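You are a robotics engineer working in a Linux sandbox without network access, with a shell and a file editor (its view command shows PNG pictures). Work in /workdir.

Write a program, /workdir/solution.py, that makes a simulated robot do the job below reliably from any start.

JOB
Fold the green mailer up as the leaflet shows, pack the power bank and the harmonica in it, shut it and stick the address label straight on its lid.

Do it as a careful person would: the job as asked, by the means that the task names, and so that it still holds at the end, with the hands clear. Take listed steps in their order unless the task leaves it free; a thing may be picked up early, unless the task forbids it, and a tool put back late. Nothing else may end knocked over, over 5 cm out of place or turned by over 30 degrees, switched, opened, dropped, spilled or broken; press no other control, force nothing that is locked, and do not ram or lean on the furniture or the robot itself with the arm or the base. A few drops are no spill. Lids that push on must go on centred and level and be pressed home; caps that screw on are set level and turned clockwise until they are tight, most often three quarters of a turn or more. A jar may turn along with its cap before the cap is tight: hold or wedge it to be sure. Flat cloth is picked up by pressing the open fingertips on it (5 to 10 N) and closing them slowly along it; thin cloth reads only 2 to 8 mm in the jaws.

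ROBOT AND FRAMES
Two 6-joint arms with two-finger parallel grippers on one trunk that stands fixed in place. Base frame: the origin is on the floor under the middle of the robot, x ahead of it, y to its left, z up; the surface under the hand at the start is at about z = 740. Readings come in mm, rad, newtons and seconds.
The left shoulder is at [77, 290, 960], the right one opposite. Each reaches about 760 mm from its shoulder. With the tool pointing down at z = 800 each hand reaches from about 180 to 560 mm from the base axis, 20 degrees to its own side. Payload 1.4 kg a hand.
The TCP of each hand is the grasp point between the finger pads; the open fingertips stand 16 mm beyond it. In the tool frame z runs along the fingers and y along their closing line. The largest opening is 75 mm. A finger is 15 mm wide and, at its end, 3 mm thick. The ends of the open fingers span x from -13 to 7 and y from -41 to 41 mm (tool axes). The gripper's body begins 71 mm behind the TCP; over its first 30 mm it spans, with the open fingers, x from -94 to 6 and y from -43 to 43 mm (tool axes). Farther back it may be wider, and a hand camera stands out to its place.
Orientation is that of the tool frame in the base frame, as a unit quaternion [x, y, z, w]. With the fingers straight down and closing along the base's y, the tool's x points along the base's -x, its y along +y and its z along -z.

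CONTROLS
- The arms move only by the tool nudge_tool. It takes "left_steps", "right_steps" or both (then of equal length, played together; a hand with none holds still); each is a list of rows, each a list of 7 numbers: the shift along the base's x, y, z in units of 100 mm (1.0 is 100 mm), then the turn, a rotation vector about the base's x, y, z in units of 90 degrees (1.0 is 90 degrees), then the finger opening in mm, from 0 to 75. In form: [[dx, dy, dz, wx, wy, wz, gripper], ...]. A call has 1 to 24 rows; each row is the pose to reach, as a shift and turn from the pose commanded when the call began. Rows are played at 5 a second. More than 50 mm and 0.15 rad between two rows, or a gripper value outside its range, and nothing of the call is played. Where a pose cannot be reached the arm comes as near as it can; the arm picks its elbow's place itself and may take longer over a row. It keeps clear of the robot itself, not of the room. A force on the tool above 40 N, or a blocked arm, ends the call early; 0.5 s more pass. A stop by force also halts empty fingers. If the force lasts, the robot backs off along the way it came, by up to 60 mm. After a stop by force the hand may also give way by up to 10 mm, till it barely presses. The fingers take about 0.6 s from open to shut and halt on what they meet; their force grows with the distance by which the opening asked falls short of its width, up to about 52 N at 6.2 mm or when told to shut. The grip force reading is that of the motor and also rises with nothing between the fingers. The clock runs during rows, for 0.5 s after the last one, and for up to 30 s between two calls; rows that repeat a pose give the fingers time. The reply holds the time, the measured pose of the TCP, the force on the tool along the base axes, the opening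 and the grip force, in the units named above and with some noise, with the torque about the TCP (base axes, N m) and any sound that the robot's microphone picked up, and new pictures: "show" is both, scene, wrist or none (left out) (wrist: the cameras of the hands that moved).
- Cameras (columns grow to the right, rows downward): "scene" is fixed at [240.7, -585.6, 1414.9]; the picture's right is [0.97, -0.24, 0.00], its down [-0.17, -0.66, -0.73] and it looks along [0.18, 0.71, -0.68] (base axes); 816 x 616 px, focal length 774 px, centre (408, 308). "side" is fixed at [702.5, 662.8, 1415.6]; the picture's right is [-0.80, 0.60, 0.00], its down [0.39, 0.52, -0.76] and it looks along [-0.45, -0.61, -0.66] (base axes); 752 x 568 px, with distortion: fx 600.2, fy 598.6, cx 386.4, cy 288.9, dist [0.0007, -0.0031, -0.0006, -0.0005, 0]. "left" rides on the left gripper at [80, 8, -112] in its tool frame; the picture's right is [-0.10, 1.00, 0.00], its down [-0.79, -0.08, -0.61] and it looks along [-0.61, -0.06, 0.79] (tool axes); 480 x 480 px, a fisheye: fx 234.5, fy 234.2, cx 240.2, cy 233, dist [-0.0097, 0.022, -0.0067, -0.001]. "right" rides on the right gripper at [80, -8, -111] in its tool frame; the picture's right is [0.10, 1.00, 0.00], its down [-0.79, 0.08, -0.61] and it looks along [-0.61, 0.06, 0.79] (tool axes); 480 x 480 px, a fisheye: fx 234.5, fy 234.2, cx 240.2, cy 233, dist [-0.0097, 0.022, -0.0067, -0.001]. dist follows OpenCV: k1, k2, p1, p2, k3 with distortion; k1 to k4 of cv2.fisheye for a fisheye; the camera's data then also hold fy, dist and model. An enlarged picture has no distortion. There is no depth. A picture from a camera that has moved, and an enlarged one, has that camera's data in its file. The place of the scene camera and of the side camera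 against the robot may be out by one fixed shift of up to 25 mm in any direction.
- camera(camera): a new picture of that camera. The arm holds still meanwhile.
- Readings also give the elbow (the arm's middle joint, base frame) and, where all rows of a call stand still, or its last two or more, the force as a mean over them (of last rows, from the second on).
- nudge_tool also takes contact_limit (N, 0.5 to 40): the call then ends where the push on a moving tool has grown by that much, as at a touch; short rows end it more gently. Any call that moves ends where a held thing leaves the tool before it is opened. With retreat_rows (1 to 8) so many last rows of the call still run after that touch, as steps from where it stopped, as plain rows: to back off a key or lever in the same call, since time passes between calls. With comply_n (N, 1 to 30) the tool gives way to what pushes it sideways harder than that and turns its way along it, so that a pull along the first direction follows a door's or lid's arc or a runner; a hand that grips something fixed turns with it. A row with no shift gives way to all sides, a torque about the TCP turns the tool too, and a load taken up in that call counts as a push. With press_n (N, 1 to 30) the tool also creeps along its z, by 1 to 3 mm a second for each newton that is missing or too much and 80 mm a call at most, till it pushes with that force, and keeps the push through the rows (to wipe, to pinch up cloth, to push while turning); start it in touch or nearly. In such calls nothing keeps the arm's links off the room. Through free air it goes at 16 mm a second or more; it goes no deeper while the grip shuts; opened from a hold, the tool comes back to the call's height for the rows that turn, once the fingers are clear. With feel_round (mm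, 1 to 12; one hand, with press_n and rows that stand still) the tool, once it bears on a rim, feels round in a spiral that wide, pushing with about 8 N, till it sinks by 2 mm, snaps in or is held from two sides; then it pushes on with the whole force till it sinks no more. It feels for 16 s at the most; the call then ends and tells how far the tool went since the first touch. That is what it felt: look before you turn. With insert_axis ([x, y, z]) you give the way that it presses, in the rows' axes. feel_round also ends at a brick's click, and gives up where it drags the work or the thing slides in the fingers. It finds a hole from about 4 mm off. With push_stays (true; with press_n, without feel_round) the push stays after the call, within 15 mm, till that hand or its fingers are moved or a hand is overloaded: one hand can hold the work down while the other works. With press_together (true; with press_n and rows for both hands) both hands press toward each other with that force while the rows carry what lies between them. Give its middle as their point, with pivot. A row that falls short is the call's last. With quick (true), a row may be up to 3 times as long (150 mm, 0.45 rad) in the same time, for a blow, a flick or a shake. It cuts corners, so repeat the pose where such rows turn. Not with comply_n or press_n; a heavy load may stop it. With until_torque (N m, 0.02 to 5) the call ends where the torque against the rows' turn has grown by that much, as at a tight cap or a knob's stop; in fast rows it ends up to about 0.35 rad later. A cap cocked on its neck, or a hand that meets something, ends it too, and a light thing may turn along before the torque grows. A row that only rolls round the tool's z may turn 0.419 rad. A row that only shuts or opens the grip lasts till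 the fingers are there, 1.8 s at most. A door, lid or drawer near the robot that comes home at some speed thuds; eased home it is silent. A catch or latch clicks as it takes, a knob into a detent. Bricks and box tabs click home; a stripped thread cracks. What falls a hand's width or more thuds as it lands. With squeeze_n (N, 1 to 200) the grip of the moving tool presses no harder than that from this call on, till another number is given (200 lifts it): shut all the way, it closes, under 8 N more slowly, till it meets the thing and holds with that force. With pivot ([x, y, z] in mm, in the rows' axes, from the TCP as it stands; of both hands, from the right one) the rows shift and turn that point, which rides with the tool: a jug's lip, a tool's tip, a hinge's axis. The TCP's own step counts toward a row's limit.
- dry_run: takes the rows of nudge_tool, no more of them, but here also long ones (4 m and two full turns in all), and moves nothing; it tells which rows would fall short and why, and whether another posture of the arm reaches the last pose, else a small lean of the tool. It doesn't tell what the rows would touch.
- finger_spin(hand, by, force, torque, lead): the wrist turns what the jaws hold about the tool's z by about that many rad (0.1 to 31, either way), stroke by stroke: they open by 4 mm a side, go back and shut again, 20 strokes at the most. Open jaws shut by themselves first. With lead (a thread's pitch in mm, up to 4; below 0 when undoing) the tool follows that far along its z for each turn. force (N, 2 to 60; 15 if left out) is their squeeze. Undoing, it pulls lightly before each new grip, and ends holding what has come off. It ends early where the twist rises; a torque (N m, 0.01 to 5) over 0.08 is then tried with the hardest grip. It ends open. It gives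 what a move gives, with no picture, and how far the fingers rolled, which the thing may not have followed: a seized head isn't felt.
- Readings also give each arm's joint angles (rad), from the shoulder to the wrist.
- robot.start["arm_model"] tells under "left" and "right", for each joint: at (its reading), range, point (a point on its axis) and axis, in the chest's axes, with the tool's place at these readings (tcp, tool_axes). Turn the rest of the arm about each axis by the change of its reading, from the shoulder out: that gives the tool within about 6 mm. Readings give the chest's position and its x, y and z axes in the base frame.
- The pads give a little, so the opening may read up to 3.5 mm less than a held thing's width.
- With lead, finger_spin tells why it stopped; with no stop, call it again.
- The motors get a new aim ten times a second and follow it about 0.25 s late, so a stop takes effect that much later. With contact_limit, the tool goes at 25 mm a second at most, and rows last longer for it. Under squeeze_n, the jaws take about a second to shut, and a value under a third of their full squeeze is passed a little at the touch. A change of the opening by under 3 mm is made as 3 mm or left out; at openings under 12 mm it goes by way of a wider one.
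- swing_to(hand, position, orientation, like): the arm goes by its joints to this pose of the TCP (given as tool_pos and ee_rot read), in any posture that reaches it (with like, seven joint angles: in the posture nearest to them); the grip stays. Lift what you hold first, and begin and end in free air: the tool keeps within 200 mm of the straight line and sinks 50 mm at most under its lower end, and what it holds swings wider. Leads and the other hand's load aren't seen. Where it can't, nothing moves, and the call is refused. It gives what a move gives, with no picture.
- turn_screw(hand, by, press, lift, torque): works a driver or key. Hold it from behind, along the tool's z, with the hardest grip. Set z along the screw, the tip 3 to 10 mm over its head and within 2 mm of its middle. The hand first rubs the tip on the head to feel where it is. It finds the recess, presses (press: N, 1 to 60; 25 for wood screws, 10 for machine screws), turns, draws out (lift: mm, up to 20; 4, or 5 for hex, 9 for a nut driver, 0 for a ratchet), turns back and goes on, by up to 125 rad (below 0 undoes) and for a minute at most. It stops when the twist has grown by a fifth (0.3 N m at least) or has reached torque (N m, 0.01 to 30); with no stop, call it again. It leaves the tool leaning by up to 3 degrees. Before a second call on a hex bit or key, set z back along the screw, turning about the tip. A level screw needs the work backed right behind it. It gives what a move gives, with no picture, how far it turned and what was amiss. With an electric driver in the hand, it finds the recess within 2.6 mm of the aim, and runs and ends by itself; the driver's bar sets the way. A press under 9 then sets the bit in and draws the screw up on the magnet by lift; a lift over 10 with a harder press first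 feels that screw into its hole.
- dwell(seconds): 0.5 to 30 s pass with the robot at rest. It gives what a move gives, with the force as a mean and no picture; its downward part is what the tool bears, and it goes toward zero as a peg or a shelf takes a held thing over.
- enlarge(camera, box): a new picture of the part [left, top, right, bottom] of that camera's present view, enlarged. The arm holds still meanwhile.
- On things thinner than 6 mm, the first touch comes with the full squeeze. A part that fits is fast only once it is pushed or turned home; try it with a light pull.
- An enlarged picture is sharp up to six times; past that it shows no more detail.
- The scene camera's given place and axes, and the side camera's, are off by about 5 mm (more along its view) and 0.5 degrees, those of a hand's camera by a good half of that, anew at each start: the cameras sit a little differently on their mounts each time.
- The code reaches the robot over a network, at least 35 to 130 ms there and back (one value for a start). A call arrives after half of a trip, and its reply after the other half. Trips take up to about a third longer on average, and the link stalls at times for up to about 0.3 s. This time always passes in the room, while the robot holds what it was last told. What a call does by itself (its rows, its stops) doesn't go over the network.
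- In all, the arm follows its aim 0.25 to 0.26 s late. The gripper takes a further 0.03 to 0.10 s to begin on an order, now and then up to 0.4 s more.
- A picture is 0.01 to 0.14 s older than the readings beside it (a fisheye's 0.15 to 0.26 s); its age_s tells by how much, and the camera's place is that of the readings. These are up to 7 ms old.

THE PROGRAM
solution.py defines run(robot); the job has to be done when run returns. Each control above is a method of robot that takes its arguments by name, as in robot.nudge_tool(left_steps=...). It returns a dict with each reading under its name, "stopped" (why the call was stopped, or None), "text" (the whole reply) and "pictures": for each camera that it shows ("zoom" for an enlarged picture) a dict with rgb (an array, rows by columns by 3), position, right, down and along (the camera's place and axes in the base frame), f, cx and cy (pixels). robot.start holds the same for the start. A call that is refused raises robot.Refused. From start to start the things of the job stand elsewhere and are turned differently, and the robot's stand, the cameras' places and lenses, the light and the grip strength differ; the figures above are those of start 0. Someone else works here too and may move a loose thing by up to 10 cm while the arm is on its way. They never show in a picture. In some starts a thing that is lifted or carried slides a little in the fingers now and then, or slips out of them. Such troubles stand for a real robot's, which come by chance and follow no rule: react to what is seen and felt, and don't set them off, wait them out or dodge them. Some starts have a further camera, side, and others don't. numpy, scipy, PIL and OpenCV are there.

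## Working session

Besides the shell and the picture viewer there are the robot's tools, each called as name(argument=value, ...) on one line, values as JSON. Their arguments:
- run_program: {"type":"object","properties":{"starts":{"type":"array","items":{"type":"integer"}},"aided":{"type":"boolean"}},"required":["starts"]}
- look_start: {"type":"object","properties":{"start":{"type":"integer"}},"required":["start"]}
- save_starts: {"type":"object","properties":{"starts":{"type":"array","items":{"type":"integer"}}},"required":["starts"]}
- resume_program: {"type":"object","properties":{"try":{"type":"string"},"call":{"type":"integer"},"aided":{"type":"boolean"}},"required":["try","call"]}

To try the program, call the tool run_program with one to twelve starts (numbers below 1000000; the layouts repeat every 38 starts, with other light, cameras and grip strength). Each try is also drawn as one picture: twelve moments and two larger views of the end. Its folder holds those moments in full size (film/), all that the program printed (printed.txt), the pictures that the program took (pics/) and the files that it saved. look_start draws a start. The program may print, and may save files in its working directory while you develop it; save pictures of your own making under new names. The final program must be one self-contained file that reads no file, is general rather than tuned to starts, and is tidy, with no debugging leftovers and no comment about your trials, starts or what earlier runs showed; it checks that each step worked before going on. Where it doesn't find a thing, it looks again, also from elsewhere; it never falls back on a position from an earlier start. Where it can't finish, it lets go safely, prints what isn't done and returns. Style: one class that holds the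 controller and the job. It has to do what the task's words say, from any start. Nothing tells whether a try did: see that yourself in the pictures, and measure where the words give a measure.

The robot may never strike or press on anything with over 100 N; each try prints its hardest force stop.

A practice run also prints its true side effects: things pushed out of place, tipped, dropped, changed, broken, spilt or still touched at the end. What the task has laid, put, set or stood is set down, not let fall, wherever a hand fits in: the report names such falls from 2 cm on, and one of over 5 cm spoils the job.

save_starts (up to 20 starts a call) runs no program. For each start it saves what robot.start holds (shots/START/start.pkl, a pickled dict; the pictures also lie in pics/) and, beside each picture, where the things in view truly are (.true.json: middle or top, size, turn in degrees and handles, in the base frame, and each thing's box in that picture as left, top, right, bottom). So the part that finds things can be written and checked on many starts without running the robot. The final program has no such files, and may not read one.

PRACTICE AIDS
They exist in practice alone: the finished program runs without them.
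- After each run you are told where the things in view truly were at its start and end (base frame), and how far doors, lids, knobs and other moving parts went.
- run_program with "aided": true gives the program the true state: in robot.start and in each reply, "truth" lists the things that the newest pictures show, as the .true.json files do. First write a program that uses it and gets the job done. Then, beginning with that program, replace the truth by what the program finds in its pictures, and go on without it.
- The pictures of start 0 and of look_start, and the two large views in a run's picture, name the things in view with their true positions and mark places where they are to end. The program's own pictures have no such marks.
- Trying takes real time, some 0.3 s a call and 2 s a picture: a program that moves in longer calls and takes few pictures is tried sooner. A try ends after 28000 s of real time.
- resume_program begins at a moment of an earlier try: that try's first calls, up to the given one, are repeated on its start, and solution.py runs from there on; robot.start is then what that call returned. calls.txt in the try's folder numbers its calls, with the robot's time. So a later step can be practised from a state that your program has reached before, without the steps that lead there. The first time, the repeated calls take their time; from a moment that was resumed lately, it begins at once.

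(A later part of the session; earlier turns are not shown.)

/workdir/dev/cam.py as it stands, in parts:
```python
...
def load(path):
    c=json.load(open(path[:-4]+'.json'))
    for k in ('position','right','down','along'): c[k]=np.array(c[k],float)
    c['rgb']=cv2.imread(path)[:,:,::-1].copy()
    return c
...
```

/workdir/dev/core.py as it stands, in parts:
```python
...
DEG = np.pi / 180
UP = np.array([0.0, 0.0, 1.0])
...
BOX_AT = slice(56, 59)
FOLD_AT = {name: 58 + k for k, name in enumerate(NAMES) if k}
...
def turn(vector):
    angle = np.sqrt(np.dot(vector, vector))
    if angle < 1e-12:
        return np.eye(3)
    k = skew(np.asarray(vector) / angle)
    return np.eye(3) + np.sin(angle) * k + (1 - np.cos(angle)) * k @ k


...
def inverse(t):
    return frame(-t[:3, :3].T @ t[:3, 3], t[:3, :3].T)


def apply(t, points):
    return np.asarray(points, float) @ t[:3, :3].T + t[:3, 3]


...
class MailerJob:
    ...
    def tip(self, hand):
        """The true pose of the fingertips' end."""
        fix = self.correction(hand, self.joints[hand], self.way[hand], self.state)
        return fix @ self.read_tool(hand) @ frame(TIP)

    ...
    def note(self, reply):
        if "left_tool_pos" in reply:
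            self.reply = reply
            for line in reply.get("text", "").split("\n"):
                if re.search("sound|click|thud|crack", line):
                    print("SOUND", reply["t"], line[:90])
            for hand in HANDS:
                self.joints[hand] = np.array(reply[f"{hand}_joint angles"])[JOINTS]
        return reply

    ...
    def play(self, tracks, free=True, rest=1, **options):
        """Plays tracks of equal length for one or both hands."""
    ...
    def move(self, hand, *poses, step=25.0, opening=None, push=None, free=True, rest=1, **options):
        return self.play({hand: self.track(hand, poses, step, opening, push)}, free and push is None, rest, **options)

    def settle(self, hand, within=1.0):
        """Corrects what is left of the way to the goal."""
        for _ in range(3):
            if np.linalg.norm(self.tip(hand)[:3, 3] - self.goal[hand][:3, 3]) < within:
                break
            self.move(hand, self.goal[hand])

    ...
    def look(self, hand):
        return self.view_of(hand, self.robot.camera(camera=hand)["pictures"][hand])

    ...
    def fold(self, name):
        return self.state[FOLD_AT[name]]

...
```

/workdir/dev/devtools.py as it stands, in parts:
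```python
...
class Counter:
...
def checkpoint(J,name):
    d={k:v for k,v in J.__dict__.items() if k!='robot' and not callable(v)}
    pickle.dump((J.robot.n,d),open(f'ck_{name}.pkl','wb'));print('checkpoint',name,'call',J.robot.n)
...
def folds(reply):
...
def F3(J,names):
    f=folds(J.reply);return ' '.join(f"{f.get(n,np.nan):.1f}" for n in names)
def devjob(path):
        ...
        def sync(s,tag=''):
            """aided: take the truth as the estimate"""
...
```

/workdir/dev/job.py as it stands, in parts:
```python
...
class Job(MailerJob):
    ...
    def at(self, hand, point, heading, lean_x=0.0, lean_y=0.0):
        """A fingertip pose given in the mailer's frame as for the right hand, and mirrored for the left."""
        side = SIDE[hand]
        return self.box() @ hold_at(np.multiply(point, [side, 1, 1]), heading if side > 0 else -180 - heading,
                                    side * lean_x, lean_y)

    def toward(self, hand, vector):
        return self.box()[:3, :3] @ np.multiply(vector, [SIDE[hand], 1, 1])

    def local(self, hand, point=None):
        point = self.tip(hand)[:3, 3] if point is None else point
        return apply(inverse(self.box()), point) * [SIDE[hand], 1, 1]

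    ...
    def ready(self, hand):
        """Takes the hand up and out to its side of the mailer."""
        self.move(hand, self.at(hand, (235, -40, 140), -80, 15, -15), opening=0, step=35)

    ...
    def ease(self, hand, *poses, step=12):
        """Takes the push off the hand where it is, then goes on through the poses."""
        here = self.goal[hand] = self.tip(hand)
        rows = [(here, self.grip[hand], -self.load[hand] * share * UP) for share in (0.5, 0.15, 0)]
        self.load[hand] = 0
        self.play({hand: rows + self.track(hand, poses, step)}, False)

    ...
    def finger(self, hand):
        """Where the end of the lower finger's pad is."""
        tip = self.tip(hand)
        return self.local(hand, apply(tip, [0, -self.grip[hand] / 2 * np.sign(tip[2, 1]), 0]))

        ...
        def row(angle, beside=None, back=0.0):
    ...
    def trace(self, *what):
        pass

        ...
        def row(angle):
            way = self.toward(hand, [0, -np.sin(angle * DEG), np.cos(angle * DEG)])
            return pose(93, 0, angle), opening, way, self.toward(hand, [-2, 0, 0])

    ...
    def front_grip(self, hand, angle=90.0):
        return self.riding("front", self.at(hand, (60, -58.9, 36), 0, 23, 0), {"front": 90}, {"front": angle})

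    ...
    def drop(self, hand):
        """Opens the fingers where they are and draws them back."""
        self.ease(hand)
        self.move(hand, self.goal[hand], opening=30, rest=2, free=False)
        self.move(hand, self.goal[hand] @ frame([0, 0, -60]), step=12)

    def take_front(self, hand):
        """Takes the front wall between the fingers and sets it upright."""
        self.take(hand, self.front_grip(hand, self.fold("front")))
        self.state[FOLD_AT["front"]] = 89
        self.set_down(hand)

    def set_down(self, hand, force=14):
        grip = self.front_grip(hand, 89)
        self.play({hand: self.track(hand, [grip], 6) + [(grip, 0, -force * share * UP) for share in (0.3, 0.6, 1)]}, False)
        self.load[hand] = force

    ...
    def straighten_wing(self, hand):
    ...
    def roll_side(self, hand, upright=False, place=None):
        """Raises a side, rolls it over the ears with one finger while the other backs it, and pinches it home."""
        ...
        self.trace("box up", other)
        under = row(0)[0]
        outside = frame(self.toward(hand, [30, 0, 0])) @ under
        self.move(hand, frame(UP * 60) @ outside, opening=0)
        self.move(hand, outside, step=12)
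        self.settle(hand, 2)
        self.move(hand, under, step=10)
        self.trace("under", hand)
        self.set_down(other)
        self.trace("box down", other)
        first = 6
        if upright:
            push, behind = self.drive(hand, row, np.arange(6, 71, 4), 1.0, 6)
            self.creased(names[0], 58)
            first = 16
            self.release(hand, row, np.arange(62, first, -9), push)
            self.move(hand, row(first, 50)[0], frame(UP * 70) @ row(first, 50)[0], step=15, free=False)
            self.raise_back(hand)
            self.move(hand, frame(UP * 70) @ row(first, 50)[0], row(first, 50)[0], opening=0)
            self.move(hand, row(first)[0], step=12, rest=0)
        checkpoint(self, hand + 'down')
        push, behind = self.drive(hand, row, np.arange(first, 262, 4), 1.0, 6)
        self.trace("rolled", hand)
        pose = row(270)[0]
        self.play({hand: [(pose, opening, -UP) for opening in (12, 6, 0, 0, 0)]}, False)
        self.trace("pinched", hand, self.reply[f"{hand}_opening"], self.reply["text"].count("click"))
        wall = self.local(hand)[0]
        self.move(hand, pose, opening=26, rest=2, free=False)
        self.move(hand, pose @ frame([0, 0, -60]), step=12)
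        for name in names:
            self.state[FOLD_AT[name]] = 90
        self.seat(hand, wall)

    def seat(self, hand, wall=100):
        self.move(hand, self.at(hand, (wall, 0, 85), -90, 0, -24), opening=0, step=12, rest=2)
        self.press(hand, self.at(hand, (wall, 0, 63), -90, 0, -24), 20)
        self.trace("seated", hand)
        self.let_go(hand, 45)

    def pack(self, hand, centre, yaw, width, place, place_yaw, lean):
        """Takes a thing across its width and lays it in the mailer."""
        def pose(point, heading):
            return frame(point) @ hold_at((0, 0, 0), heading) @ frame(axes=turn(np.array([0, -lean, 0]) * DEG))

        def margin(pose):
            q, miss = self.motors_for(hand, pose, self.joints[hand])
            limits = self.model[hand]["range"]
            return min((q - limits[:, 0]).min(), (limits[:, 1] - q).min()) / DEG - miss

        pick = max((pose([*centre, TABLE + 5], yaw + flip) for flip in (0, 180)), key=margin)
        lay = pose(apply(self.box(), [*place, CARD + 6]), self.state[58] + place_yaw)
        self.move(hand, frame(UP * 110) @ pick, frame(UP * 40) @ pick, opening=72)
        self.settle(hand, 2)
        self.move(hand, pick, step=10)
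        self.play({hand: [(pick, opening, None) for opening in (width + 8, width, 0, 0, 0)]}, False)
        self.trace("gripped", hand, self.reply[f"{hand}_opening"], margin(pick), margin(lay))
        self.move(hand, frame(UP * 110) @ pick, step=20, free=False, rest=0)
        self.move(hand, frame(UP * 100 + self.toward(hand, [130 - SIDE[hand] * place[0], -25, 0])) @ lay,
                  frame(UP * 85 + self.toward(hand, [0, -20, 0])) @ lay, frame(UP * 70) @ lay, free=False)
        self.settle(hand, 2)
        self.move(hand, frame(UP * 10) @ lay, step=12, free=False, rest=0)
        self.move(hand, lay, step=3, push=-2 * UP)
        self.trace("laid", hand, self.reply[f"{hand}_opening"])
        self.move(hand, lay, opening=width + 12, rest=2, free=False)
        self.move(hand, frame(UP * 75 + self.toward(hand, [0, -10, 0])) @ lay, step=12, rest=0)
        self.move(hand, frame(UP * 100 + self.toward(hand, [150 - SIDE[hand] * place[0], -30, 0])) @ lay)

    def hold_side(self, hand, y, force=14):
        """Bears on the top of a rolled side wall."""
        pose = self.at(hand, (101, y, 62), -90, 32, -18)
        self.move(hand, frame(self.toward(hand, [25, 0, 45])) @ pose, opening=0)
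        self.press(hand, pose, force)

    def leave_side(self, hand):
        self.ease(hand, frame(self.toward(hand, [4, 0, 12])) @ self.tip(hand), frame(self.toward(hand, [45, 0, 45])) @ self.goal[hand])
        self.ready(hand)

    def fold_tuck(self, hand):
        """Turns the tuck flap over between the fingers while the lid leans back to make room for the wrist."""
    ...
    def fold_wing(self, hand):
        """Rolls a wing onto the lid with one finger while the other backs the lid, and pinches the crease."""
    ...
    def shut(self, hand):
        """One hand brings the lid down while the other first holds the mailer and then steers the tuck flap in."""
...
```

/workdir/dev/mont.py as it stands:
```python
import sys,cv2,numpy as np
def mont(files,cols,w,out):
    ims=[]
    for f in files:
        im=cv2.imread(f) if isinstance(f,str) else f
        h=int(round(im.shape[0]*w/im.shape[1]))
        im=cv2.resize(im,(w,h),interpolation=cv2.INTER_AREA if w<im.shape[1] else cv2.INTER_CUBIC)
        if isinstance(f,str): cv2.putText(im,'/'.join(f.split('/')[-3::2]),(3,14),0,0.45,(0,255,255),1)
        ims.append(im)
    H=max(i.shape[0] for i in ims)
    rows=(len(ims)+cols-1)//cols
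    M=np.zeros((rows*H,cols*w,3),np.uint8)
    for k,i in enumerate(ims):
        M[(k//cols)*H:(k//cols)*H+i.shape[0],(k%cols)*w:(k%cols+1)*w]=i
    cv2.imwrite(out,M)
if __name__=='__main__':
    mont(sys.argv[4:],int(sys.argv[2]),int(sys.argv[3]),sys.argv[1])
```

View /workdir/view/a.png

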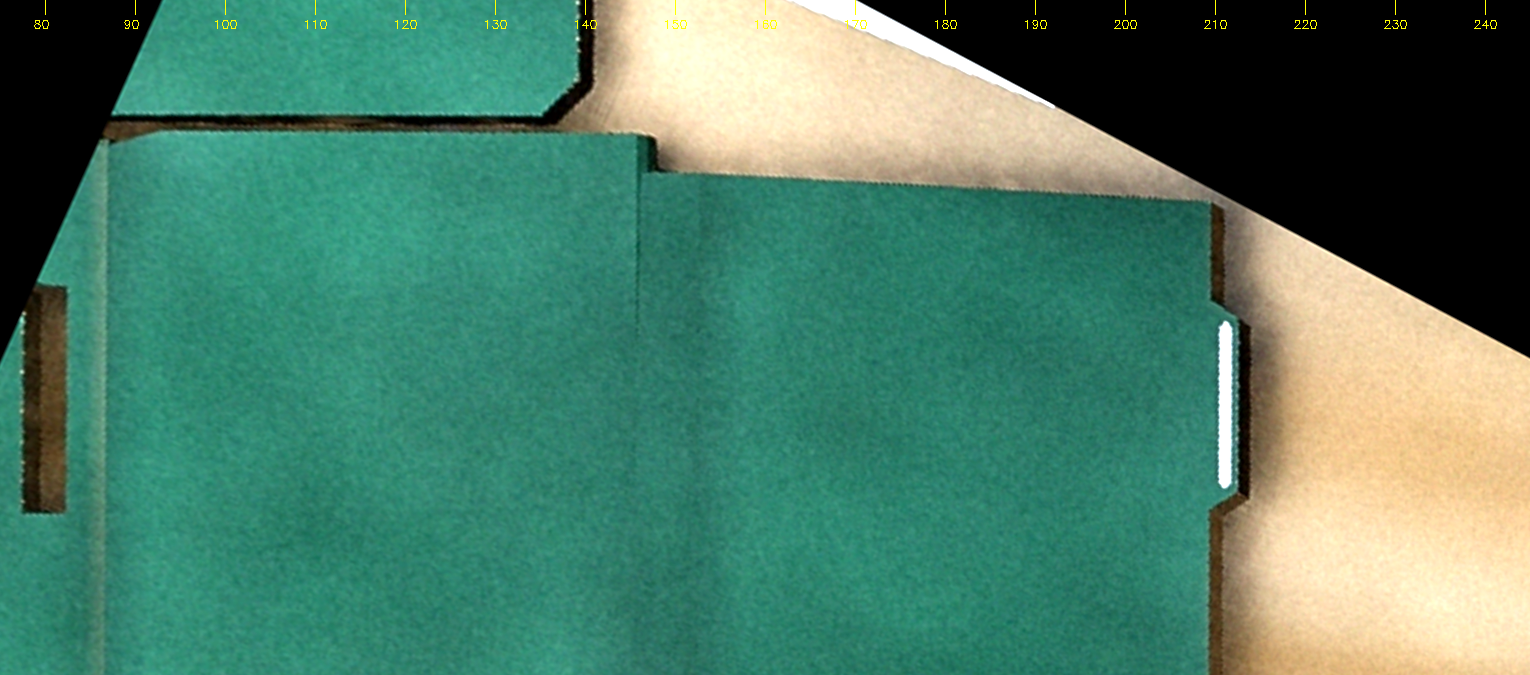

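```bash
cd /workdir
cat > solution.py <<'E'
import sys
sys.path.insert(0,'/workdir/dev')
from job import *
from devtools import *
def run(robot):
    J=devjob('/workdir/runs/051_start29/ck_f.pkl')(robot)
    h='left';N=['left outer','left top','left inner']
    P=lambda z:J.at(h,(100,-6,z),-90,0,-24)
    J.move(h,P(90),opening=30);J.settle(h);J.move(h,P(30),step=10);J.trace('at',h)
    for sq in(8,14,22):
        J.move(h,P(30),opening=0,rest=6,free=False,squeeze_n=sq);print('sq',sq,J.reply[h+'_opening'],J.reply[h+'_grip_force'],F3(J,N),J.local(h))
        for f in(6,12,18,24):
            try:J.move(h,P(27),push=-f*UP,rest=2)
            except Unfinished as e:print(e)
            print(' ',f,F3(J,N),J.local(h),J.reply[h+'_opening'],J.reply[h+'_contact_force'])
            if J.local(h)[2]<12:break
        J.load[h]=f;J.ease(h)
        if folds(J.reply).get('left top',0)>84:break
        J.move(h,J.goal[h],opening=14,rest=2,free=False);J.move(h,P(30));print('up',F3(J,N))
    J.move(h,J.goal[h],opening=26,rest=2,free=False);J.move(h,P(90));J.trace('free',h)
    Q=lambda z:J.at(h,(86,0,z),-90,62,-5)
    J.move(h,Q(85),opening=0);J.settle(h);J.move(h,Q(63),step=5)
    for f in(3,6,10,15,20):
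        J.move(h,Q(61),push=J.toward(h,[-0.1*f,0,-f]),rest=2);print(' ',f,F3(J,N),J.local(h))
    J.load[h]=20;J.ease(h,Q(90));J.trace('free',h);print(J.reply['text'])
E
```

```text
(no output)
```

resume_program(try="runs/051_start29", call=320, aided=true)

```text
start 29: the program ran to its end; ended at 636 s after 42 calls; force stops 0; side effects: parcel front is still touched; parcel left dust is still touched; picture: runs/053_start29/film.png
truly, at the start (base frame, mm): green mailer middle [404.0, -6.0, 741.0], turned -78.0 degrees; power bank middle [446.0, 327.0, 749.0], turned -57.0 degrees; green mailer inside top [408.0, -6.0, 743.0], turned -78.0 degrees; harmonica middle [325.0, 286.0, 749.0], turned -133.0 degrees; address label middle [359.0, -351.0, 815.0], turned -85.0 degrees; green mailer right front ear middle [345.0, -148.0, 741.0], turned to -0.0 degrees (shut 90.0, open 0.0); green mailer left inner wall middle [364.0, 186.0, 741.0], turned to 0.0 degrees (shut 90.0, open 0.0); green mailer left wall top middle [370.0, 155.0, 741.0], turned to 0.0 degrees (shut 90.0, open 0.0); green mailer front wall middle [318.0, -24.0, 741.0], turned to 0.0 degrees (shut 90.0, open 0.0); green mailer left outer wall middle [377.0, 123.0, 741.0], turned to -0.0 degrees (shut 90.0, open 0.0); green mailer right outer wall middle [431.0, -136.0, 741.0], turned to -0.0 degrees (shut 90.0, open 0.0); green mailer right wall top middle [438.0, -168.0, 741.0], turned to 0.0 degrees (shut 90.0, open 0.0); green mailer left back ear middle [463.0, 135.0, 741.0], turned to 0.0 degrees (shut 90.0, open 0.0); green mailer right inner wall middle [445.0, -199.0, 741.0], turned to 0.0 degrees (shut 90.0, open 0.0); green mailer left front ear middle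 [293.0, 99.0, 741.0], turned to -0.0 degrees (shut 90.0, open 0.0); green mailer right back ear middle [515.0, -112.0, 741.0], turned to 0.0 degrees (shut 90.0, open 0.0)
truly, at the end (base frame, mm): green mailer middle [396.0, -6.0, 742.0], turned -93.0 degrees; power bank middle [446.0, 327.0, 749.0], turned -57.0 degrees; green mailer inside top [400.0, -7.0, 743.0], turned -93.0 degrees; harmonica middle [325.0, 286.0, 749.0], turned -133.0 degrees; address label middle [359.0, -351.0, 815.0], turned -85.0 degrees; green mailer left wall top middle [401.0, 94.0, 800.0], turned to 89.2 degrees (shut 90.0, open 0.0); green mailer right front ear middle [359.0, -105.0, 769.0], turned to 88.1 degrees (shut 90.0, open 0.0); green mailer left inner wall middle [401.0, 90.0, 771.0], turned to 90.1 degrees (shut 90.0, open 0.0); green mailer left outer wall middle [402.0, 97.0, 771.0], turned to 89.5 degrees (shut 90.0, open 0.0); green mailer front wall middle [338.0, -3.0, 770.0], turned to 90.7 degrees (shut 90.0, open 0.0); green mailer left back ear middle [435.0, 92.0, 770.0], turned to 89.5 degrees (shut 90.0, open 0.0); green mailer left lid wing middle [467.0, 104.0, 858.0], turned to -1.7 degrees (shut 90.0, open 0.0); green mailer right outer wall middle [390.0, -139.0, 742.0], turned to 0.3 degrees (shut 90.0, open 0.0); green mailer right back ear middle [425.0, -109.0, 770.0], turned to 88.1 degrees (shut 90.0, open 0.0); green mailer right wall top middle [388.0, -171.0, 742.0], turned to 0.1 degrees (shut 90.0, open 0.0); green mailer lid middle [460.0, -10.0, 857.0], turned to -1.3 degrees (shut 90.0, open 0.0)
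truly, parts that move: green mailer right front ear turns from 90 (shut) to 0 (open) degrees: -0 at the start, -0 to 88.1 on the way, 88.1 at the end; green mailer left inner wall turns from 90 (shut) to 0 (open) degrees: 0 at the start, 0 to 110.1 on the way, 90.1 at the end; green mailer left wall top turns from 90 (shut) to 0 (open) degrees: 0 at the start, 0 to 90.4 on the way, 89.2 at the end; green mailer front wall turns from 90 (shut) to 0 (open) degrees: 0 at the start, 0 to 91 on the way, 90.7 at the end; green mailer left outer wall turns from 90 (shut) to 0 (open) degrees: -0 at the start, -0 to 90.2 on the way, 89.5 at the end; green mailer right outer wall turns from 90 (shut) to 0 (open) degrees: -0 at the start, -0 to 0.3 on the way, 0.3 at the end; green mailer right wall top turns from 90 (shut) to 0 (open) degrees: 0 at the start, 0 to 0.1 on the way, 0.1 at the end; green mailer left back ear turns from 90 (shut) to 0 (open) degrees: 0 at the start, 0 to 89.7 on the way, 89.5 at the end
#325 at err [-0.7  1.8  2.6] {Linner:109,Louter:90,Ltop:70,Rfrontear:88,Lbackear:90,front:91,Rbackear:88,back:87}
sq 8 9.0 15.9 90.0 70.0 110.1 [100.7  -5.9  29.7]
  6 89.9 71.9 108.2 [100.7  -6.3  28.9] 9.0 [-6.7, 5.9, 9.9]
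SOUND 589.7 heard: click, click
  12 90.0 80.4 100.0 [101.6  -6.6  24.1] 9.5 [-6.0, 2.7, 12.6]
  18 89.7 80.5 99.9 [102.5  -8.9  19.9] 9.2 [4.4, -1.1, 9.9]
  24 89.7 80.5 99.9 [103.5  -8.8  19.6] 9.2 [-0.3, 1.0, 10.0]
up 89.6 80.5 98.7
sq 14 9.2 12.6 89.8 80.9 99.5 [100.8  -5.7  28.8]
  6 89.9 80.9 99.5 [100.9  -6.4  28.4] 9.2 [0.6, 0.5, 11.6]
  12 90.0 80.9 99.5 [101.8  -6.7  27.5] 9.2 [-1.0, -1.0, 16.4]
  18 89.8 80.9 99.5 [101.9  -7.5  24.0] 9.5 [0.8, 0.6, 17.8]
  24 89.7 80.9 99.5 [103.0  -8.5  22.5] 9.2 [1.2, -0.2, 12.8]
up 89.6 80.9 98.3
sq 22 9.0 22.4 90.0 81.4 99.0 [100.4  -9.0  30.8]
  6 89.9 81.4 99.0 [101.4  -8.9  29.9] 9.0 [-6.3, 3.4, 11.3]
  12 90.0 81.4 99.0 [101.5  -9.7  29.3] 9.0 [-5.9, 1.3, 16.4]
  18 90.1 81.4 99.0 [101.6 -10.5  28.3] 9.0 [-6.5, 3.1, 24.6]
  24 90.2 81.4 99.0 [103.0 -12.7  23.1] 9.2 [-5.1, 1.3, 27.1]
up 89.6 81.3 97.9
#351 free err [-1.6  2.2  2.9] {Ltop:81,Rfrontear:88,front:91,Linner:98,Louter:90,Lbackear:90,Rbackear:88,back:88}
  3 89.8 81.3 97.9 [87.9  0.5 61.8]
  6 89.9 81.3 97.9 [88.1  1.2 60.9]
  10 90.0 81.3 97.9 [88.7  1.1 59.4]
  15 90.0 81.3 97.9 [88.9  1.3 58.4]
  20 89.6 90.4 90.1 [89.3  1.6 56.3]
#362 free err [ 0.3 -1.6 -1.8] {Ltop:89,Rfrontear:88,Linner:90,Louter:90,front:91,Lbackear:90,Lwing:-2,Rbackear:88,lid:-1,back:88,box:(2,4,-2,0)}
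t: 635.8
left_tool_pos: [393.8, 94.3, 837.1]
left_ee_rot: [-0.043, 0.854, -0.519, -0.002]
left_contact_force: [-0.1, 2.0, -5.8]
left_ft_torque: [-0.07, -0.22, 0.18]
left_opening: 0.0
left_grip_force: 20.5
left_joint angles: [0.148, 0.656, 0.0, 1.997, 0.133, 0.513, 0.457]
left_elbow: [238.9, 272.8, 1169.1]
right_tool_pos: [332.0, -71.3, 787.5]
right_ee_rot: [-0.671, 0.714, 0.156, 0.128]
right_contact_force: [-1.6, -2.3, 19.7]
right_ft_torque: [0.1, -0.04, -0.14]
right_opening: 2.6
right_grip_force: 53.4
right_joint angles: [0.628, 0.468, 0.0, 2.059, 0.389, 1.229, -0.841]
right_elbow: [172.0, -218.1, 1196.0]
left joints allow a turn about the tool's z of: [2.618, -1.571]
chest position: [-0.3, 0.1, 959.9]
chest axes: [[1.0, 0.0, 0.0002], [0.0, 1.0, 0.0], [-0.0002, 0.0, 1.0]]
```

```bash
cd /workdir; head -c 2600 runs/053_start29/printed.txt
```

```text
#325 at err [-0.7  1.8  2.6] {Linner:109,Louter:90,Ltop:70,Rfrontear:88,Lbackear:90,front:91,Rbackear:88,back:87}
sq 8 9.0 15.9 90.0 70.0 110.1 [100.7  -5.9  29.7]
  6 89.9 71.9 108.2 [100.7  -6.3  28.9] 9.0 [-6.7, 5.9, 9.9]
SOUND 589.7 heard: click, click
  12 90.0 80.4 100.0 [101.6  -6.6  24.1] 9.5 [-6.0, 2.7, 12.6]
  18 89.7 80.5 99.9 [102.5  -8.9  19.9] 9.2 [4.4, -1.1, 9.9]
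  24 89.7 80.5 99.9 [103.5  -8.8  19.6] 9.2 [-0.3, 1.0, 10.0]
up 89.6 80.5 98.7
sq 14 9.2 12.6 89.8 80.9 99.5 [100.8  -5.7  28.8]
  6 89.9 80.9 99.5 [100.9  -6.4  28.4] 9.2 [0.6, 0.5, 11.6]
  12 90.0 80.9 99.5 [101.8  -6.7  27.5] 9.2 [-1.0, -1.0, 16.4]
  18 89.8 80.9 99.5 [101.9  -7.5  24.0] 9.5 [0.8, 0.6, 17.8]
  24 89.7 80.9 99.5 [103.0  -8.5  22.5] 9.2 [1.2, -0.2, 12.8]
up 89.6 80.9 98.3
sq 22 9.0 22.4 90.0 81.4 99.0 [100.4  -9.0  30.8]
  6 89.9 81.4 99.0 [101.4  -8.9  29.9] 9.0 [-6.3, 3.4, 11.3]
  12 90.0 81.4 99.0 [101.5  -9.7  29.3] 9.0 [-5.9, 1.3, 16.4]
  18 90.1 81.4 99.0 [101.6 -10.5  28.3] 9.0 [-6.5, 3.1, 24.6]
  24 90.2 81.4 99.0 [103.0 -12.7  23.1] 9.2 [-5.1, 1.3, 27.1]
up 89.6 81.3 97.9
#351 free err [-1.6  2.2  2.9] {Ltop:81,Rfrontear:88,front:91,Linner:98,Louter:90,Lbackear:90,Rbackear:88,back:88}
  3 89.8 81.3 97.9 [87.9  0.5 61.8]
  6 89.9 81.3 97.9 [88.1  1.2 60.9]
  10 90.0 81.3 97.9 [88.7  1.1 59.4]
  15 90.0 81.3 97.9 [88.9  1.3 58.4]
  20 89.6 90.4 90.1 [89.3  1.6 56.3]
#362 free err [ 0.3 -1.6 -1.8] {Ltop:89,Rfrontear:88,Linner:90,Louter:90,front:91,Lbackear:90,Lwing:-2,Rbackear:88,lid:-1,back:88,box:(2,4,-2,0)}
t: 635.8
left_tool_pos: [393.8, 94.3, 837.1]
left_ee_rot: [-0.043, 0.854, -0.519, -0.002]
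left_contact_force: [-0.1, 2.0, -5.8]
left_ft_torque: [-0.07, -0.22, 0.18]
left_opening: 0.0
left_grip_force: 20.5
left_joint angles: [0.148, 0.656, 0.0, 1.997, 0.133, 0.513, 0.457]
left_elbow: [238.9, 272.8, 1169.1]
right_tool_pos: [332.0, -71.3, 787.5]
right_ee_rot: [-0.671, 0.714, 0.156, 0.128]
right_contact_force: [-1.6, -2.3, 19.7]
right_ft_torque: [0.1, -0.04, -0.14]
right_opening: 2.6
right_grip_force: 53.4
right_joint angles: [0.628, 0.468, 0.0, 2.059, 0.389, 1.229, -0.841]
right_elbow: [172.0, -218.1, 1196.0]
left joints allow a turn about the tool's z of: [2.618, -1.571]
chest position: [-0.3, 0.1, 959.9]
chest axes: [[1.0, 0.0, 0.0002], [0.0, 1.0, 0.0], [-0.0002, 0.0, 1.0]]
```

```bash
cd /workdir
cd dev; python3 - <<'E'
s=open('job.py').read()
a=s.index('        pose = row(270)[0]');b=s.index('    def pack(')
s=s[:a]+'''        for name in names:
            self.state[FOLD_AT[name]] = 90
        self.latch(hand)

    def latch(self, hand):
        """Pinches a rolled wall and draws the fingers down it till its tabs click."""
        def pose(z):
            return self.at(hand, (100, -6, z), -90, 0, -24)

        self.play({hand: [(pose(24), opening, -UP) for opening in (14, 7, 0, 0, 0)]}, False)
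        self.trace("pinched", hand, self.reply[f"{hand}_opening"])
        self.clicks = 0
        for squeeze, force in ((10, 12), (10, 17), (16, 22)):
            self.play({hand: [(pose(20), 0, -force * share * UP) for share in (0.7, 1, 1)]}, False, squeeze_n=squeeze)
            self.load[hand] = force
            self.trace("drawn", hand, force, self.clicks)
            if self.clicks >= 2:
                break
        self.ease(hand)
        self.move(hand, self.goal[hand], opening=30, rest=2, free=False, squeeze_n=200)
        self.move(hand, pose(85), step=15, rest=0)
        self.seat(hand)

    def seat(self, hand):
        """Presses the inner edge of a wall's top down with the flat of a finger."""
        def pose(z):
            return self.at(hand, (87, -12, z), -90, 58, -14)

        self.move(hand, pose(85), opening=0)
        self.move(hand, pose(63), step=6, rest=0)
        self.play({hand: [(pose(60), 0, self.toward(hand, [-0.1 * f, 0, -f])) for f in (3, 7, 12, 17, 21, 21)]}, False)
        self.load[hand] = 21
        self.trace("seated", hand)
        self.ease(hand, pose(80))
        self.ready(hand)

    def follow(self, hand):
        """Takes the mailer's place from the hand that holds its front wall."""
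        box = self.tip(hand) @ inverse(self.front_grip(hand, 89)) @ self.box()
        yaw = np.arctan2(box[1, 0], box[0, 0]) / DEG
        pinch = apply(inverse(self.box()), self.front_grip(hand, 89)[:3, 3])
        self.state[BOX_AT] = [*(self.tip(hand)[:3, 3] - turn(yaw * DEG * UP) @ pinch)[:2], yaw]

'''+s[b:]
s=s.replace('''        self.set_down(other)
        self.trace("box down", other)
''','''        self.set_down(other)
        self.follow(other)
        self.trace("box down", other)
''')
open('job.py','w').write(s)
s=open('core.py').read()
s=s.replace('''                if re.search("sound|click|thud|crack", line):
''','''                if line.startswith("heard"):
                    self.clicks = getattr(self, "clicks", 0) + line.count("click")
''')
open('core.py','w').write(s)
E
cd ..; cat > solution.py <<'E'
import sys
sys.path.insert(0,'/workdir/dev')
from job import *
from devtools import *
def run(robot):
    J=devjob('/workdir/runs/051_start29/ck_f.pkl')(robot)
    J.shots=('laid','wing pinched','tuck in','tuck left');J.quiet=True
    J.state[FOLD_AT['left top']]=90;J.state[FOLD_AT['left inner']]=90
    h='left';P=lambda z:J.at(h,(100,-6,z),-90,0,-24)
    J.move(h,P(90),opening=30);J.move(h,P(24),step=10)
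    J.latch('left');J.look('left');J.sync('seat')
    J.drop('right');J.ready('right');J.look('right');J.sync('free')
    J.take_front('left');J.straighten_wing('right');J.ready('right')
    J.roll_side('right',False,(392,70,-90));J.drop('left');J.ready('left');J.look('left');J.sync('side');checkpoint(J,'g')
    if J.fold('right top')<70:return
    J.pack('left',(446,327),-57,46,(-42,3),-90,27);J.pack('left',(325,286),-133,28,(30,2),-90,27);J.ready('left')
    J.look('left');J.sync('packed');checkpoint(J,'h')
    J.hold_side('left',-15);J.fold_wing('right');J.leave_side('left');J.look('left');J.sync('w1')
    J.hold_side('right',-15);J.fold_wing('left');J.leave_side('right');J.look('right');J.sync('w2');checkpoint(J,'i')
    J.hold_side('left',-30);J.fold_tuck('right');J.leave_side('left');J.look('left');J.sync('tuck');checkpoint(J,'j')
    J.shut('right');J.look('left');J.sync('shut');checkpoint(J,'k')
E
```

```text
(no output)
```

resume_program(try="runs/051_start29", call=320, aided=true)

```text
start 29: the program ran to its end; ended at 928 s after 202 calls; force stops 0; side effects: none; picture: runs/054_start29/film.png
truly, at the start (base frame, mm): green mailer middle [404.0, -6.0, 741.0], turned -78.0 degrees; power bank middle [446.0, 327.0, 749.0], turned -57.0 degrees; green mailer inside top [408.0, -6.0, 743.0], turned -78.0 degrees; harmonica middle [325.0, 286.0, 749.0], turned -133.0 degrees; address label middle [359.0, -351.0, 815.0], turned -85.0 degrees; green mailer right front ear middle [345.0, -148.0, 741.0], turned to -0.0 degrees (shut 90.0, open 0.0); green mailer left inner wall middle [364.0, 186.0, 741.0], turned to 0.0 degrees (shut 90.0, open 0.0); green mailer left wall top middle [370.0, 155.0, 741.0], turned to 0.0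 degrees (shut 90.0, open 0.0); green mailer front wall middle [318.0, -24.0, 741.0], turned to 0.0 degrees (shut 90.0, open 0.0); green mailer left outer wall middle [377.0, 123.0, 741.0], turned to -0.0 degrees (shut 90.0, open 0.0); green mailer right outer wall middle [431.0, -136.0, 741.0], turned to -0.0 degrees (shut 90.0, open 0.0); green mailer right wall top middle [438.0, -168.0, 741.0], turned to 0.0 degrees (shut 90.0, open 0.0); green mailer left back ear middle [463.0, 135.0, 741.0], turned to 0.0 degrees (shut 90.0, open 0.0); green mailer right inner wall middle [445.0, -199.0, 741.0], turned to 0.0 degrees (shut 90.0, open 0.0); green mailer left front ear middle [293.0, 99.0, 741.0], turned to -0.0 degrees (shut 90.0, open 0.0); green mailer right back ear middle [515.0, -112.0, 741.0], turned to 0.0 degrees (shut 90.0, open 0.0)
truly, at the end (base frame, mm): green mailer middle [270.0, 90.0, 741.0], turned -80.0 degrees; power bank middle [258.0, 136.0, 752.0], turned 4.0 degrees; green mailer inside top [274.0, 90.0, 743.0], turned -80.0 degrees; harmonica middle [272.0, 52.0, 752.0], turned -170.0 degrees; address label middle [359.0, -351.0, 815.0], turned -85.0 degrees; green mailer left lid wing middle [299.0, 209.0, 858.0], turned to 14.2 degrees (shut 90.0, open 0.0); green mailer right lid wing middle [345.0, -12.0, 858.0], turned to -1.4 degrees (shut 90.0, open 0.0); green mailer right wall top middle [288.0, -9.0, 799.0], turned to 93.5 degrees (shut 90.0, open 0.0); green mailer right front ear middle [256.0, -15.0, 769.0], turned to 89.5 degrees (shut 90.0, open 0.0); green mailer right outer wall middle [289.0, -12.0, 771.0], turned to 89.5 degrees (shut 90.0, open 0.0); green mailer right inner wall middle [287.0, -5.0, 771.0], turned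 to 85.8 degrees (shut 90.0, open 0.0); green mailer left wall top middle [252.0, 188.0, 799.0], turned to 93.6 degrees (shut 90.0, open 0.0); green mailer right back ear middle [320.0, -3.0, 769.0], turned to 89.5 degrees (shut 90.0, open 0.0); green mailer left outer wall middle [252.0, 191.0, 771.0], turned to 89.5 degrees (shut 90.0, open 0.0); green mailer left inner wall middle [253.0, 184.0, 771.0], turned to 85.7 degrees (shut 90.0, open 0.0); green mailer lid middle [324.0, 99.0, 857.0], turned to 1.6 degrees (shut 90.0, open 0.0)
truly, parts that move: green mailer right front ear turns from 90 (shut) to 0 (open) degrees: -0 at the start, -0 to 90 on the way, 89.5 at the end; green mailer left inner wall turns from 90 (shut) to 0 (open) degrees: 0 at the start, 0 to 110.2 on the way, 85.7 at the end; green mailer left wall top turns from 90 (shut) to 0 (open) degrees: 0 at the start, 0 to 95 on the way, 93.6 at the end; green mailer front wall turns from 90 (shut) to 0 (open) degrees: 0 at the start, 0 to 90.9 on the way, 89.9 at the end; green mailer left outer wall turns from 90 (shut) to 0 (open) degrees: -0 at the start, -0 to 90.4 on the way, 89.5 at the end; green mailer right outer wall turns from 90 (shut) to 0 (open) degrees: -0 at the start, -0 to 90.4 on the way, 89.5 at the end; green mailer right wall top turns from 90 (shut) to 0 (open) degrees: 0 at the start, 0 to 99.7 on the way, 93.5 at the end; green mailer left back ear turns from 90 (shut) to 0 (open) degrees: 0 at the start, 0 to 89.8 on the way, 89.5 at the end
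Rtop:94,Rinner:86,Router:90,box:(3,18,3,0)}
#478 tuck [-22  90] err [-1.8 -3.4  3.6] {tuck:63,lid:5,Louter:90,Ltop:94,Linner:86,Rwing:2,front:90,Rtop:94,Lwing:14,Rinner:86,Router:90,box:(0,44,2,0)}
#479 tuck [-40 120] err [-2.9 -1.1 18.3] {tuck:88,Rwing:2,Louter:90,Linner:86,Ltop:94,Rtop:94,front:90,Rinner:86,Rbackear:90,Router:90,back:84,box:(-2,49,1,5)}
#480 tuck [-40 120] err [-3.6 -0.4 18.7] {tuck:88,Rwing:2,Louter:90,Linner:86,Ltop:94,Rtop:94,front:90,Rinner:86,Rbackear:90,Router:90,back:84,box:(-2,48,1,5)}
#481 tuck [-15  85] err [-2.9  1.9  4.5] {tuck:60,lid:6,Louter:90,Ltop:94,Linner:86,Rwing:2,front:90,Rtop:94,Lwing:14,Rinner:86,Router:90,box:(-2,48,3,3)}
#482 tuck [ 8 60] err [-0.4  4.0 10.0] {tuck:46,Louter:90,Ltop:94,Linner:86,lid:11,Rwing:2,front:90,Rtop:94,Lwing:14,Rinner:86,Router:90,box:(0,44,1,12)}
#483 tuck [ 0 58] err [0.9 6.6 8.3] {tuck:43,Louter:90,Ltop:94,Linner:86,lid:7,Rwing:2,front:90,Rtop:94,Lwing:14,Rinner:86,Router:90,box:(0,45,1,8)}
#486 tuck free err [-0.8  1.6  3.4] {Louter:90,Ltop:94,Linner:86,tuck:45,front:90,Lwing:14,Rwing:2,Rtop:94,back:91,Rfrontear:90,box:(1,42,1,0)}
tuck #490 [357.0, 86.0, 741.0] -100.0 0 {'Ltop': 93.6, 'Lwing': 14.2, 'Rtop': 93.5, 'Rwing': 1.9, 'Rfront ear': 89.5, 'Louter': 89.5, 'Router': 89.5, 'Linner': 85.7, 'Rinner': 85.8, 'Rback ear': 89.5, 'front': 89.9, 'back': 91.1}
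checkpoint j call 490
#501 lid half 0.1 2.0 err [-0.2  5.6 -1.5] {lid:4,Router:90,Rinner:86,Rfrontear:90,Lwing:14,Rbackear:90,Rtop:94,tuck:45,back:91,Ltop:94,Linner:86,front:90,box:(0,-59,14,0)}
#509 tuck in 0.0 -0.7 err [-1.4  0.9  1.2] {lid:3,Rtop:94,Lwing:14,Rinner:86,tuck:45,Rwing:-1,Router:90,Rfrontear:90,Rbackear:90,back:91,front:90,box:(0,-59,14,0)}
checkpoint tuckin call 509
#516 tuck left err [ 0.1 -0.6 -0.3] {lid:4,Lwing:14,Rtop:94,back:91,Rfrontear:90,Ltop:94,Rinner:86,Rwing:-1,Router:90,tuck:44,front:90,box:(3,-71,17,0)}
#518 lid down 0.2 0.4 err [1.9 3.8 0.7] {back:91,lid:6,Rtop:94,Lwing:14,Rwing:-1,Ltop:94,Rinner:86,Linner:86,Rfrontear:90,Router:90,Louter:90,front:90,box:(10,-83,19,0)}
#521 lid free err [ 0.3 -2.2 -4.0] {Lwing:14,Rwing:-1,Rtop:94,Rfrontear:90,Router:90,Rinner:86,Ltop:94,Rbackear:90,Louter:90,Linner:86,lid:2,back:91,front:90,box:(11,-86,20,0)}
shut #522 [270.0, 90.0, 741.0] -80.0 0 {'Lwing': 14.2, 'Rwing': -1.4, 'Rtop': 93.5, 'Rfront ear': 89.5, 'Router': 89.5, 'Rinner': 85.8, 'Ltop': 93.6, 'Rback ear': 89.5, 'Louter': 89.5, 'Linner': 85.7, 'lid': 1.6, 'back': 91.1, 'front': 90.0}
checkpoint k call 522
```

```bash
cd /workdir; python3 - <<'E'
import re
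t=open('runs/054_start29/printed.txt').read()[:-1800]
t=re.sub(r"'?[LR](front|back) ?ear'?: ?[\d.]+,? ?",'',t);print(t)
E
```

```text
#323 pinched 8.6 err [ 0.4  0.5 -1.0] {Linner:110,Louter:90,Ltop:70,front:91,back:87}
SOUND 586.2 heard: click, click
#324 drawn 12 2 err [ 1.7 -0.7 -1.8] {Linner:101,Louter:90,Ltop:80,front:91,back:88}
#330 seated err [ 0.9 -2.5 -5.6] {Ltop:95,Linner:85,Louter:90,front:91,back:88}
seat #333 [392.0, -4.0, 742.0] -90.0 0 {'front': 90.9, 'back': 88.0, 'Rwing': 10.3, 'Lwing': -0.6, 'Ltop': 94.9}
free #338 [392.0, -3.0, 742.0] -90.0 0 {'Rwing': 10.3, 'Lwing': -0.6, 'Ltop': 94.9, 'Louter': 89.6, 'Linner': 85.4, 'back': 88.3, 'front': 90.6, 'lid': -0.6}
#343 taken 2.4 err [ 1.5 -0.8 -0.6] {Linner:85,Ltop:95,front:91,Louter:90,back:88,Rwing:10,box:(0,-2,0,0)}
#348 taken 2.2 err [ 1.0 -0.1 -1.6] {Rwing:10,Linner:86,Ltop:94,front:90,Louter:90,lid:-2,back:88,box:(1,-2,0,1)}
#349 wing back err [-1.7  0.7 -0.9] {Rwing:-17,Linner:86,Ltop:94,front:90,Louter:90,lid:-2,back:88}
#356 box up err [ 1.7 -4.2 -4.1] {Linner:86,Ltop:94,front:89,Louter:90,back:89,lid:-2,box:(0,-7,0,1)}
#359 under err [ 3.5 -2.0 -3.1] {Linner:86,Ltop:94,front:89,Louter:90,back:89,lid:-3,box:(-3,-8,0,2)}
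#360 box down err [ 4.4 -4.6 -1.9] {Rinner:5,Rtop:5,Linner:86,Ltop:94,front:90,Louter:90,Router:9,back:89,lid:-2,box:(4,-2,0,0)}
checkpoint rightdown call 360
#378 rolled err [2.0 0.2 4.2] {Rinner:80,Router:90,Rtop:84,Linner:86,Ltop:94,front:90,Louter:90,Rwing:-2,back:89,lid:-2,box:(4,-1,0,0)}
#379 pinched 8.8 err [ 3.5  1.5 -1.0] {Rinner:111,Router:90,Rtop:69,Linner:86,Ltop:94,front:90,Louter:90,Rwing:-2,back:89,lid:-2,box:(4,-1,1,0)}
#380 drawn 12 0 err [4.0 0.5 2.3] {Rinner:110,Router:90,Rtop:70,Linner:86,Ltop:94,front:90,Louter:90,Rwing:-2,back:89,lid:-2,box:(4,-1,1,0)}
SOUND 689.7 heard: click, click
#381 drawn 17 2 err [ 4.7 -0.2 -0.1] {Rinner:101,Router:90,Rtop:80,Linner:86,Ltop:94,front:90,Louter:90,Rwing:-2,back:89,lid:-2,box:(4,-1,1,0)}
#387 seated err [ 0.3 -0.9 -9.6] {Rtop:95,Rinner:85,Router:90,Linner:86,Ltop:94,front:90,Louter:90,Rwing:-4,back:89,lid:-2,box:(4,-1,1,0)}
side #394 [387.0, 71.0, 741.0] -89.0 0 {'Rwing': -2.1, 'Rtop': 93.6, 'Ltop': 93.7, 'Router': 89.5, 'Louter': 89.5, 'Rinner': 85.6, 'Linner': 85.6, 'back': 89.4, 'front': 90.0, 'lid': -1.7}
checkpoint g call 394
#397 gripped 45.3 58.6 52.8 err [1.4 2.6 1.7] {Louter:90,Rwing:-2,Rtop:94,Linner:86,Ltop:94,Router:90,Rinner:86,back:89,front:90,lid:-2}
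#405 laid 45.3 err [ 1.8 -3.0 -0.2] {Linner:86,Louter:90,front:90,Ltop:94,back:89,lid:-2,Rinner:86,Router:90,Rtop:94}
#413 gripped 27.5 29.6 65.8 err [-0.0  0.7 -0.2] {Louter:90,Linner:86,Ltop:94,Rwing:-2,Rtop:94,Router:90,Rinner:86,back:89,front:90,lid:-2}
#418 laid 27.5 err [ 2.1 -2.8 -0.3] {front:90,Rinner:86,back:89,Router:90,Rtop:94,lid:-2,Linner:86,Louter:90}
packed #423 [387.0, 71.0, 741.0] -89.0 0 {'Rwing': -2.1, 'Rtop': 93.6, 'Ltop': 93.7, 'Router': 89.5, 'Louter': 89.5, 'Rinner': 85.6, 'Linner': 85.6, 'back': 89.4, 'front': 90.0, 'lid': -1.7}
checkpoint h call 423
#435 wing rolled err [-3.6  2.3  5.5] {Ltop:94,Louter:90,Linner:86,Rwing:8,lid:5,Rtop:94,back:91,Rinner:86,box:(3,-10,-6,0)}
#437 wing pinched 9.0 err [1.1 2.6 3.0] {Ltop:94,Louter:90,Linner:86,Rwing:6,lid:4,Rtop:94,back:91,Rinner:86,box:(3,-10,-6,0)}
#439 wing free err [ 1.3 -1.8 -3.0] {Ltop:94,Rwing:2,Louter:90,Linner:86,front:90,Rtop:94,lid:2,back:91,box:(4,-14,-9,0)}
w1 #442 [373.0, 67.0, 741.0] -98.0 0 {'Rwing': 2.2, 'Rtop': 93.6, 'Router': 89.5, 'Rinner': 85.7, 'lid': 1.5, 'Ltop': 93.7, 'back': 91.1, 'front': 90.0}
#457 wing rolled err [-1.4  2.4  3.0] {Router:90,Lwing:6,Rinner:86,lid:2,Rtop:94,back:91,Rwing:2,Ltop:94,front:90,box:(-19,-57,-5,0)}
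#459 wing pinched 9.0 err [ 0.1 -1.0  1.7] {Lwing:6,Router:90,Rinner:86,lid:2,Rtop:94,back:91,Rwing:2,Ltop:94,front:90,box:(-19,-57,-5,0)}
#461 wing free err [0.2 1.0 1.9] {Lwing:6,Router:90,Rinner:86,Rtop:94,Rwing:2,Ltop:94,lid:2,Louter:90,Linner:86,back:91,front:90,box:(-20,-60,-3,0)}
w2 #464 [316.0, 95.0, 741.0] -101.0 0 {'Lwing': 6.0, 'Ltop': 93.7, 'Rwing': 2.2, 'lid': 1.5, 'Louter': 89.5, 'Linner': 85.6, 'Rtop': 93.6, 'back': 91.2, 'Router': 89.5, }
checkpoint i call 464
#476 taken 2.2 err [ 2.9 -4.4 -3.1] {tuck:11,Louter:90,Ltop:94,Linner:86,lid:7,Rwing:2,front:90,Lwing:14,Rtop:94,back:90,Rinner:86,box:(4,15,1,0)}
#477 tuck [-5 50] err [ 1.0 -8.1 -3.3] {tuck:32,Louter:90,Ltop:94,Linner:86,lid:9,Rwing:2,Lwing:14,front:90,Rtop:94,Rinner:86,Router:90,box:(3,18,3,0)}
#478 tuck [-22  90] err [-1.8 -3.4  3.6] {tuck:63,lid:5,Louter:90,Ltop:94,Linner:86,Rwing:2,front:90,Rtop:94,Lwing:14,Rinner:86,Router:90,box:(0,44,2,0)}
#479 tuck [-40 120] err [-2.9 -1.1 18.3] {tuck:88,Rwing:2,Louter:90,Linner:86,Ltop:94,Rtop:94,front:90,Rinner:86,Router:90,back:84,box:(-2,49,1,5)}
#480 tuck [-40 120] err [-3.6 -0.4 18.7] {tuck:88,Rwing:2,Louter:90,Linner:86,Ltop:94,Rtop:94,front:90,Rinner:86,Router:90,back:84,box:(-2,48,1,5)}
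#481 tuck [-15  85] err [-2.9  1.9  4.5] {tuck:60,lid:6,Louter:90,Ltop:94,Linner:86,Rwing:2,front:90,Rtop:94,Lwing:14,Rinner:86,Router:90,box:(-2,48,3,3)}
#482 tuck [ 8 60] err [-0.4
```

```bash
cd /workdir; ls runs/054_start29/pics | grep png | tr '\n' ' '; ls runs/054_start29/film | head -20; sed -n '424,440p' runs/054_start29/calls.txt | tr '\n' ';'; python3 dev/mont.py view/a.png 3 500 $(ls runs/054_start29/pics/*zoom.png | head -4) $(ls runs/054_start29/pics/*left.png | tail -4 | head -2)
```

```text
374_left.png 387_left.png 393_right.png 452_left.png 463_zoom.png 477_zoom.png 482_left.png 496_zoom.png 502_left.png 519_zoom.png 524_right.png 551_left.png 571_zoom.png 578_zoom.png 585_left.png 00_578s.png
01_609s.png
02_642s.png
03_676s.png
04_713s.png
05_751s.png
06_751s.png
07_793s.png
08_836s.png
09_881s.png
10_927s.png
11_928s.png
424 763.4 s nudge_tool;425 764.8 s nudge_tool;426 766.8 s nudge_tool;427 770.2 s nudge_tool;428 772.0 s nudge_tool;429 774.1 s nudge_tool;430 775.7 s nudge_tool;431 777.6 s nudge_tool;432 779.5 s nudge_tool;433 780.9 s nudge_tool;434 782.4 s nudge_tool;435 783.8 s nudge_tool;436 785.5 s nudge_tool;437 785.5 s enlarge;438 788.0 s nudge_tool;439 789.7 s nudge_tool;440 792.6 s nudge_tool;
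```

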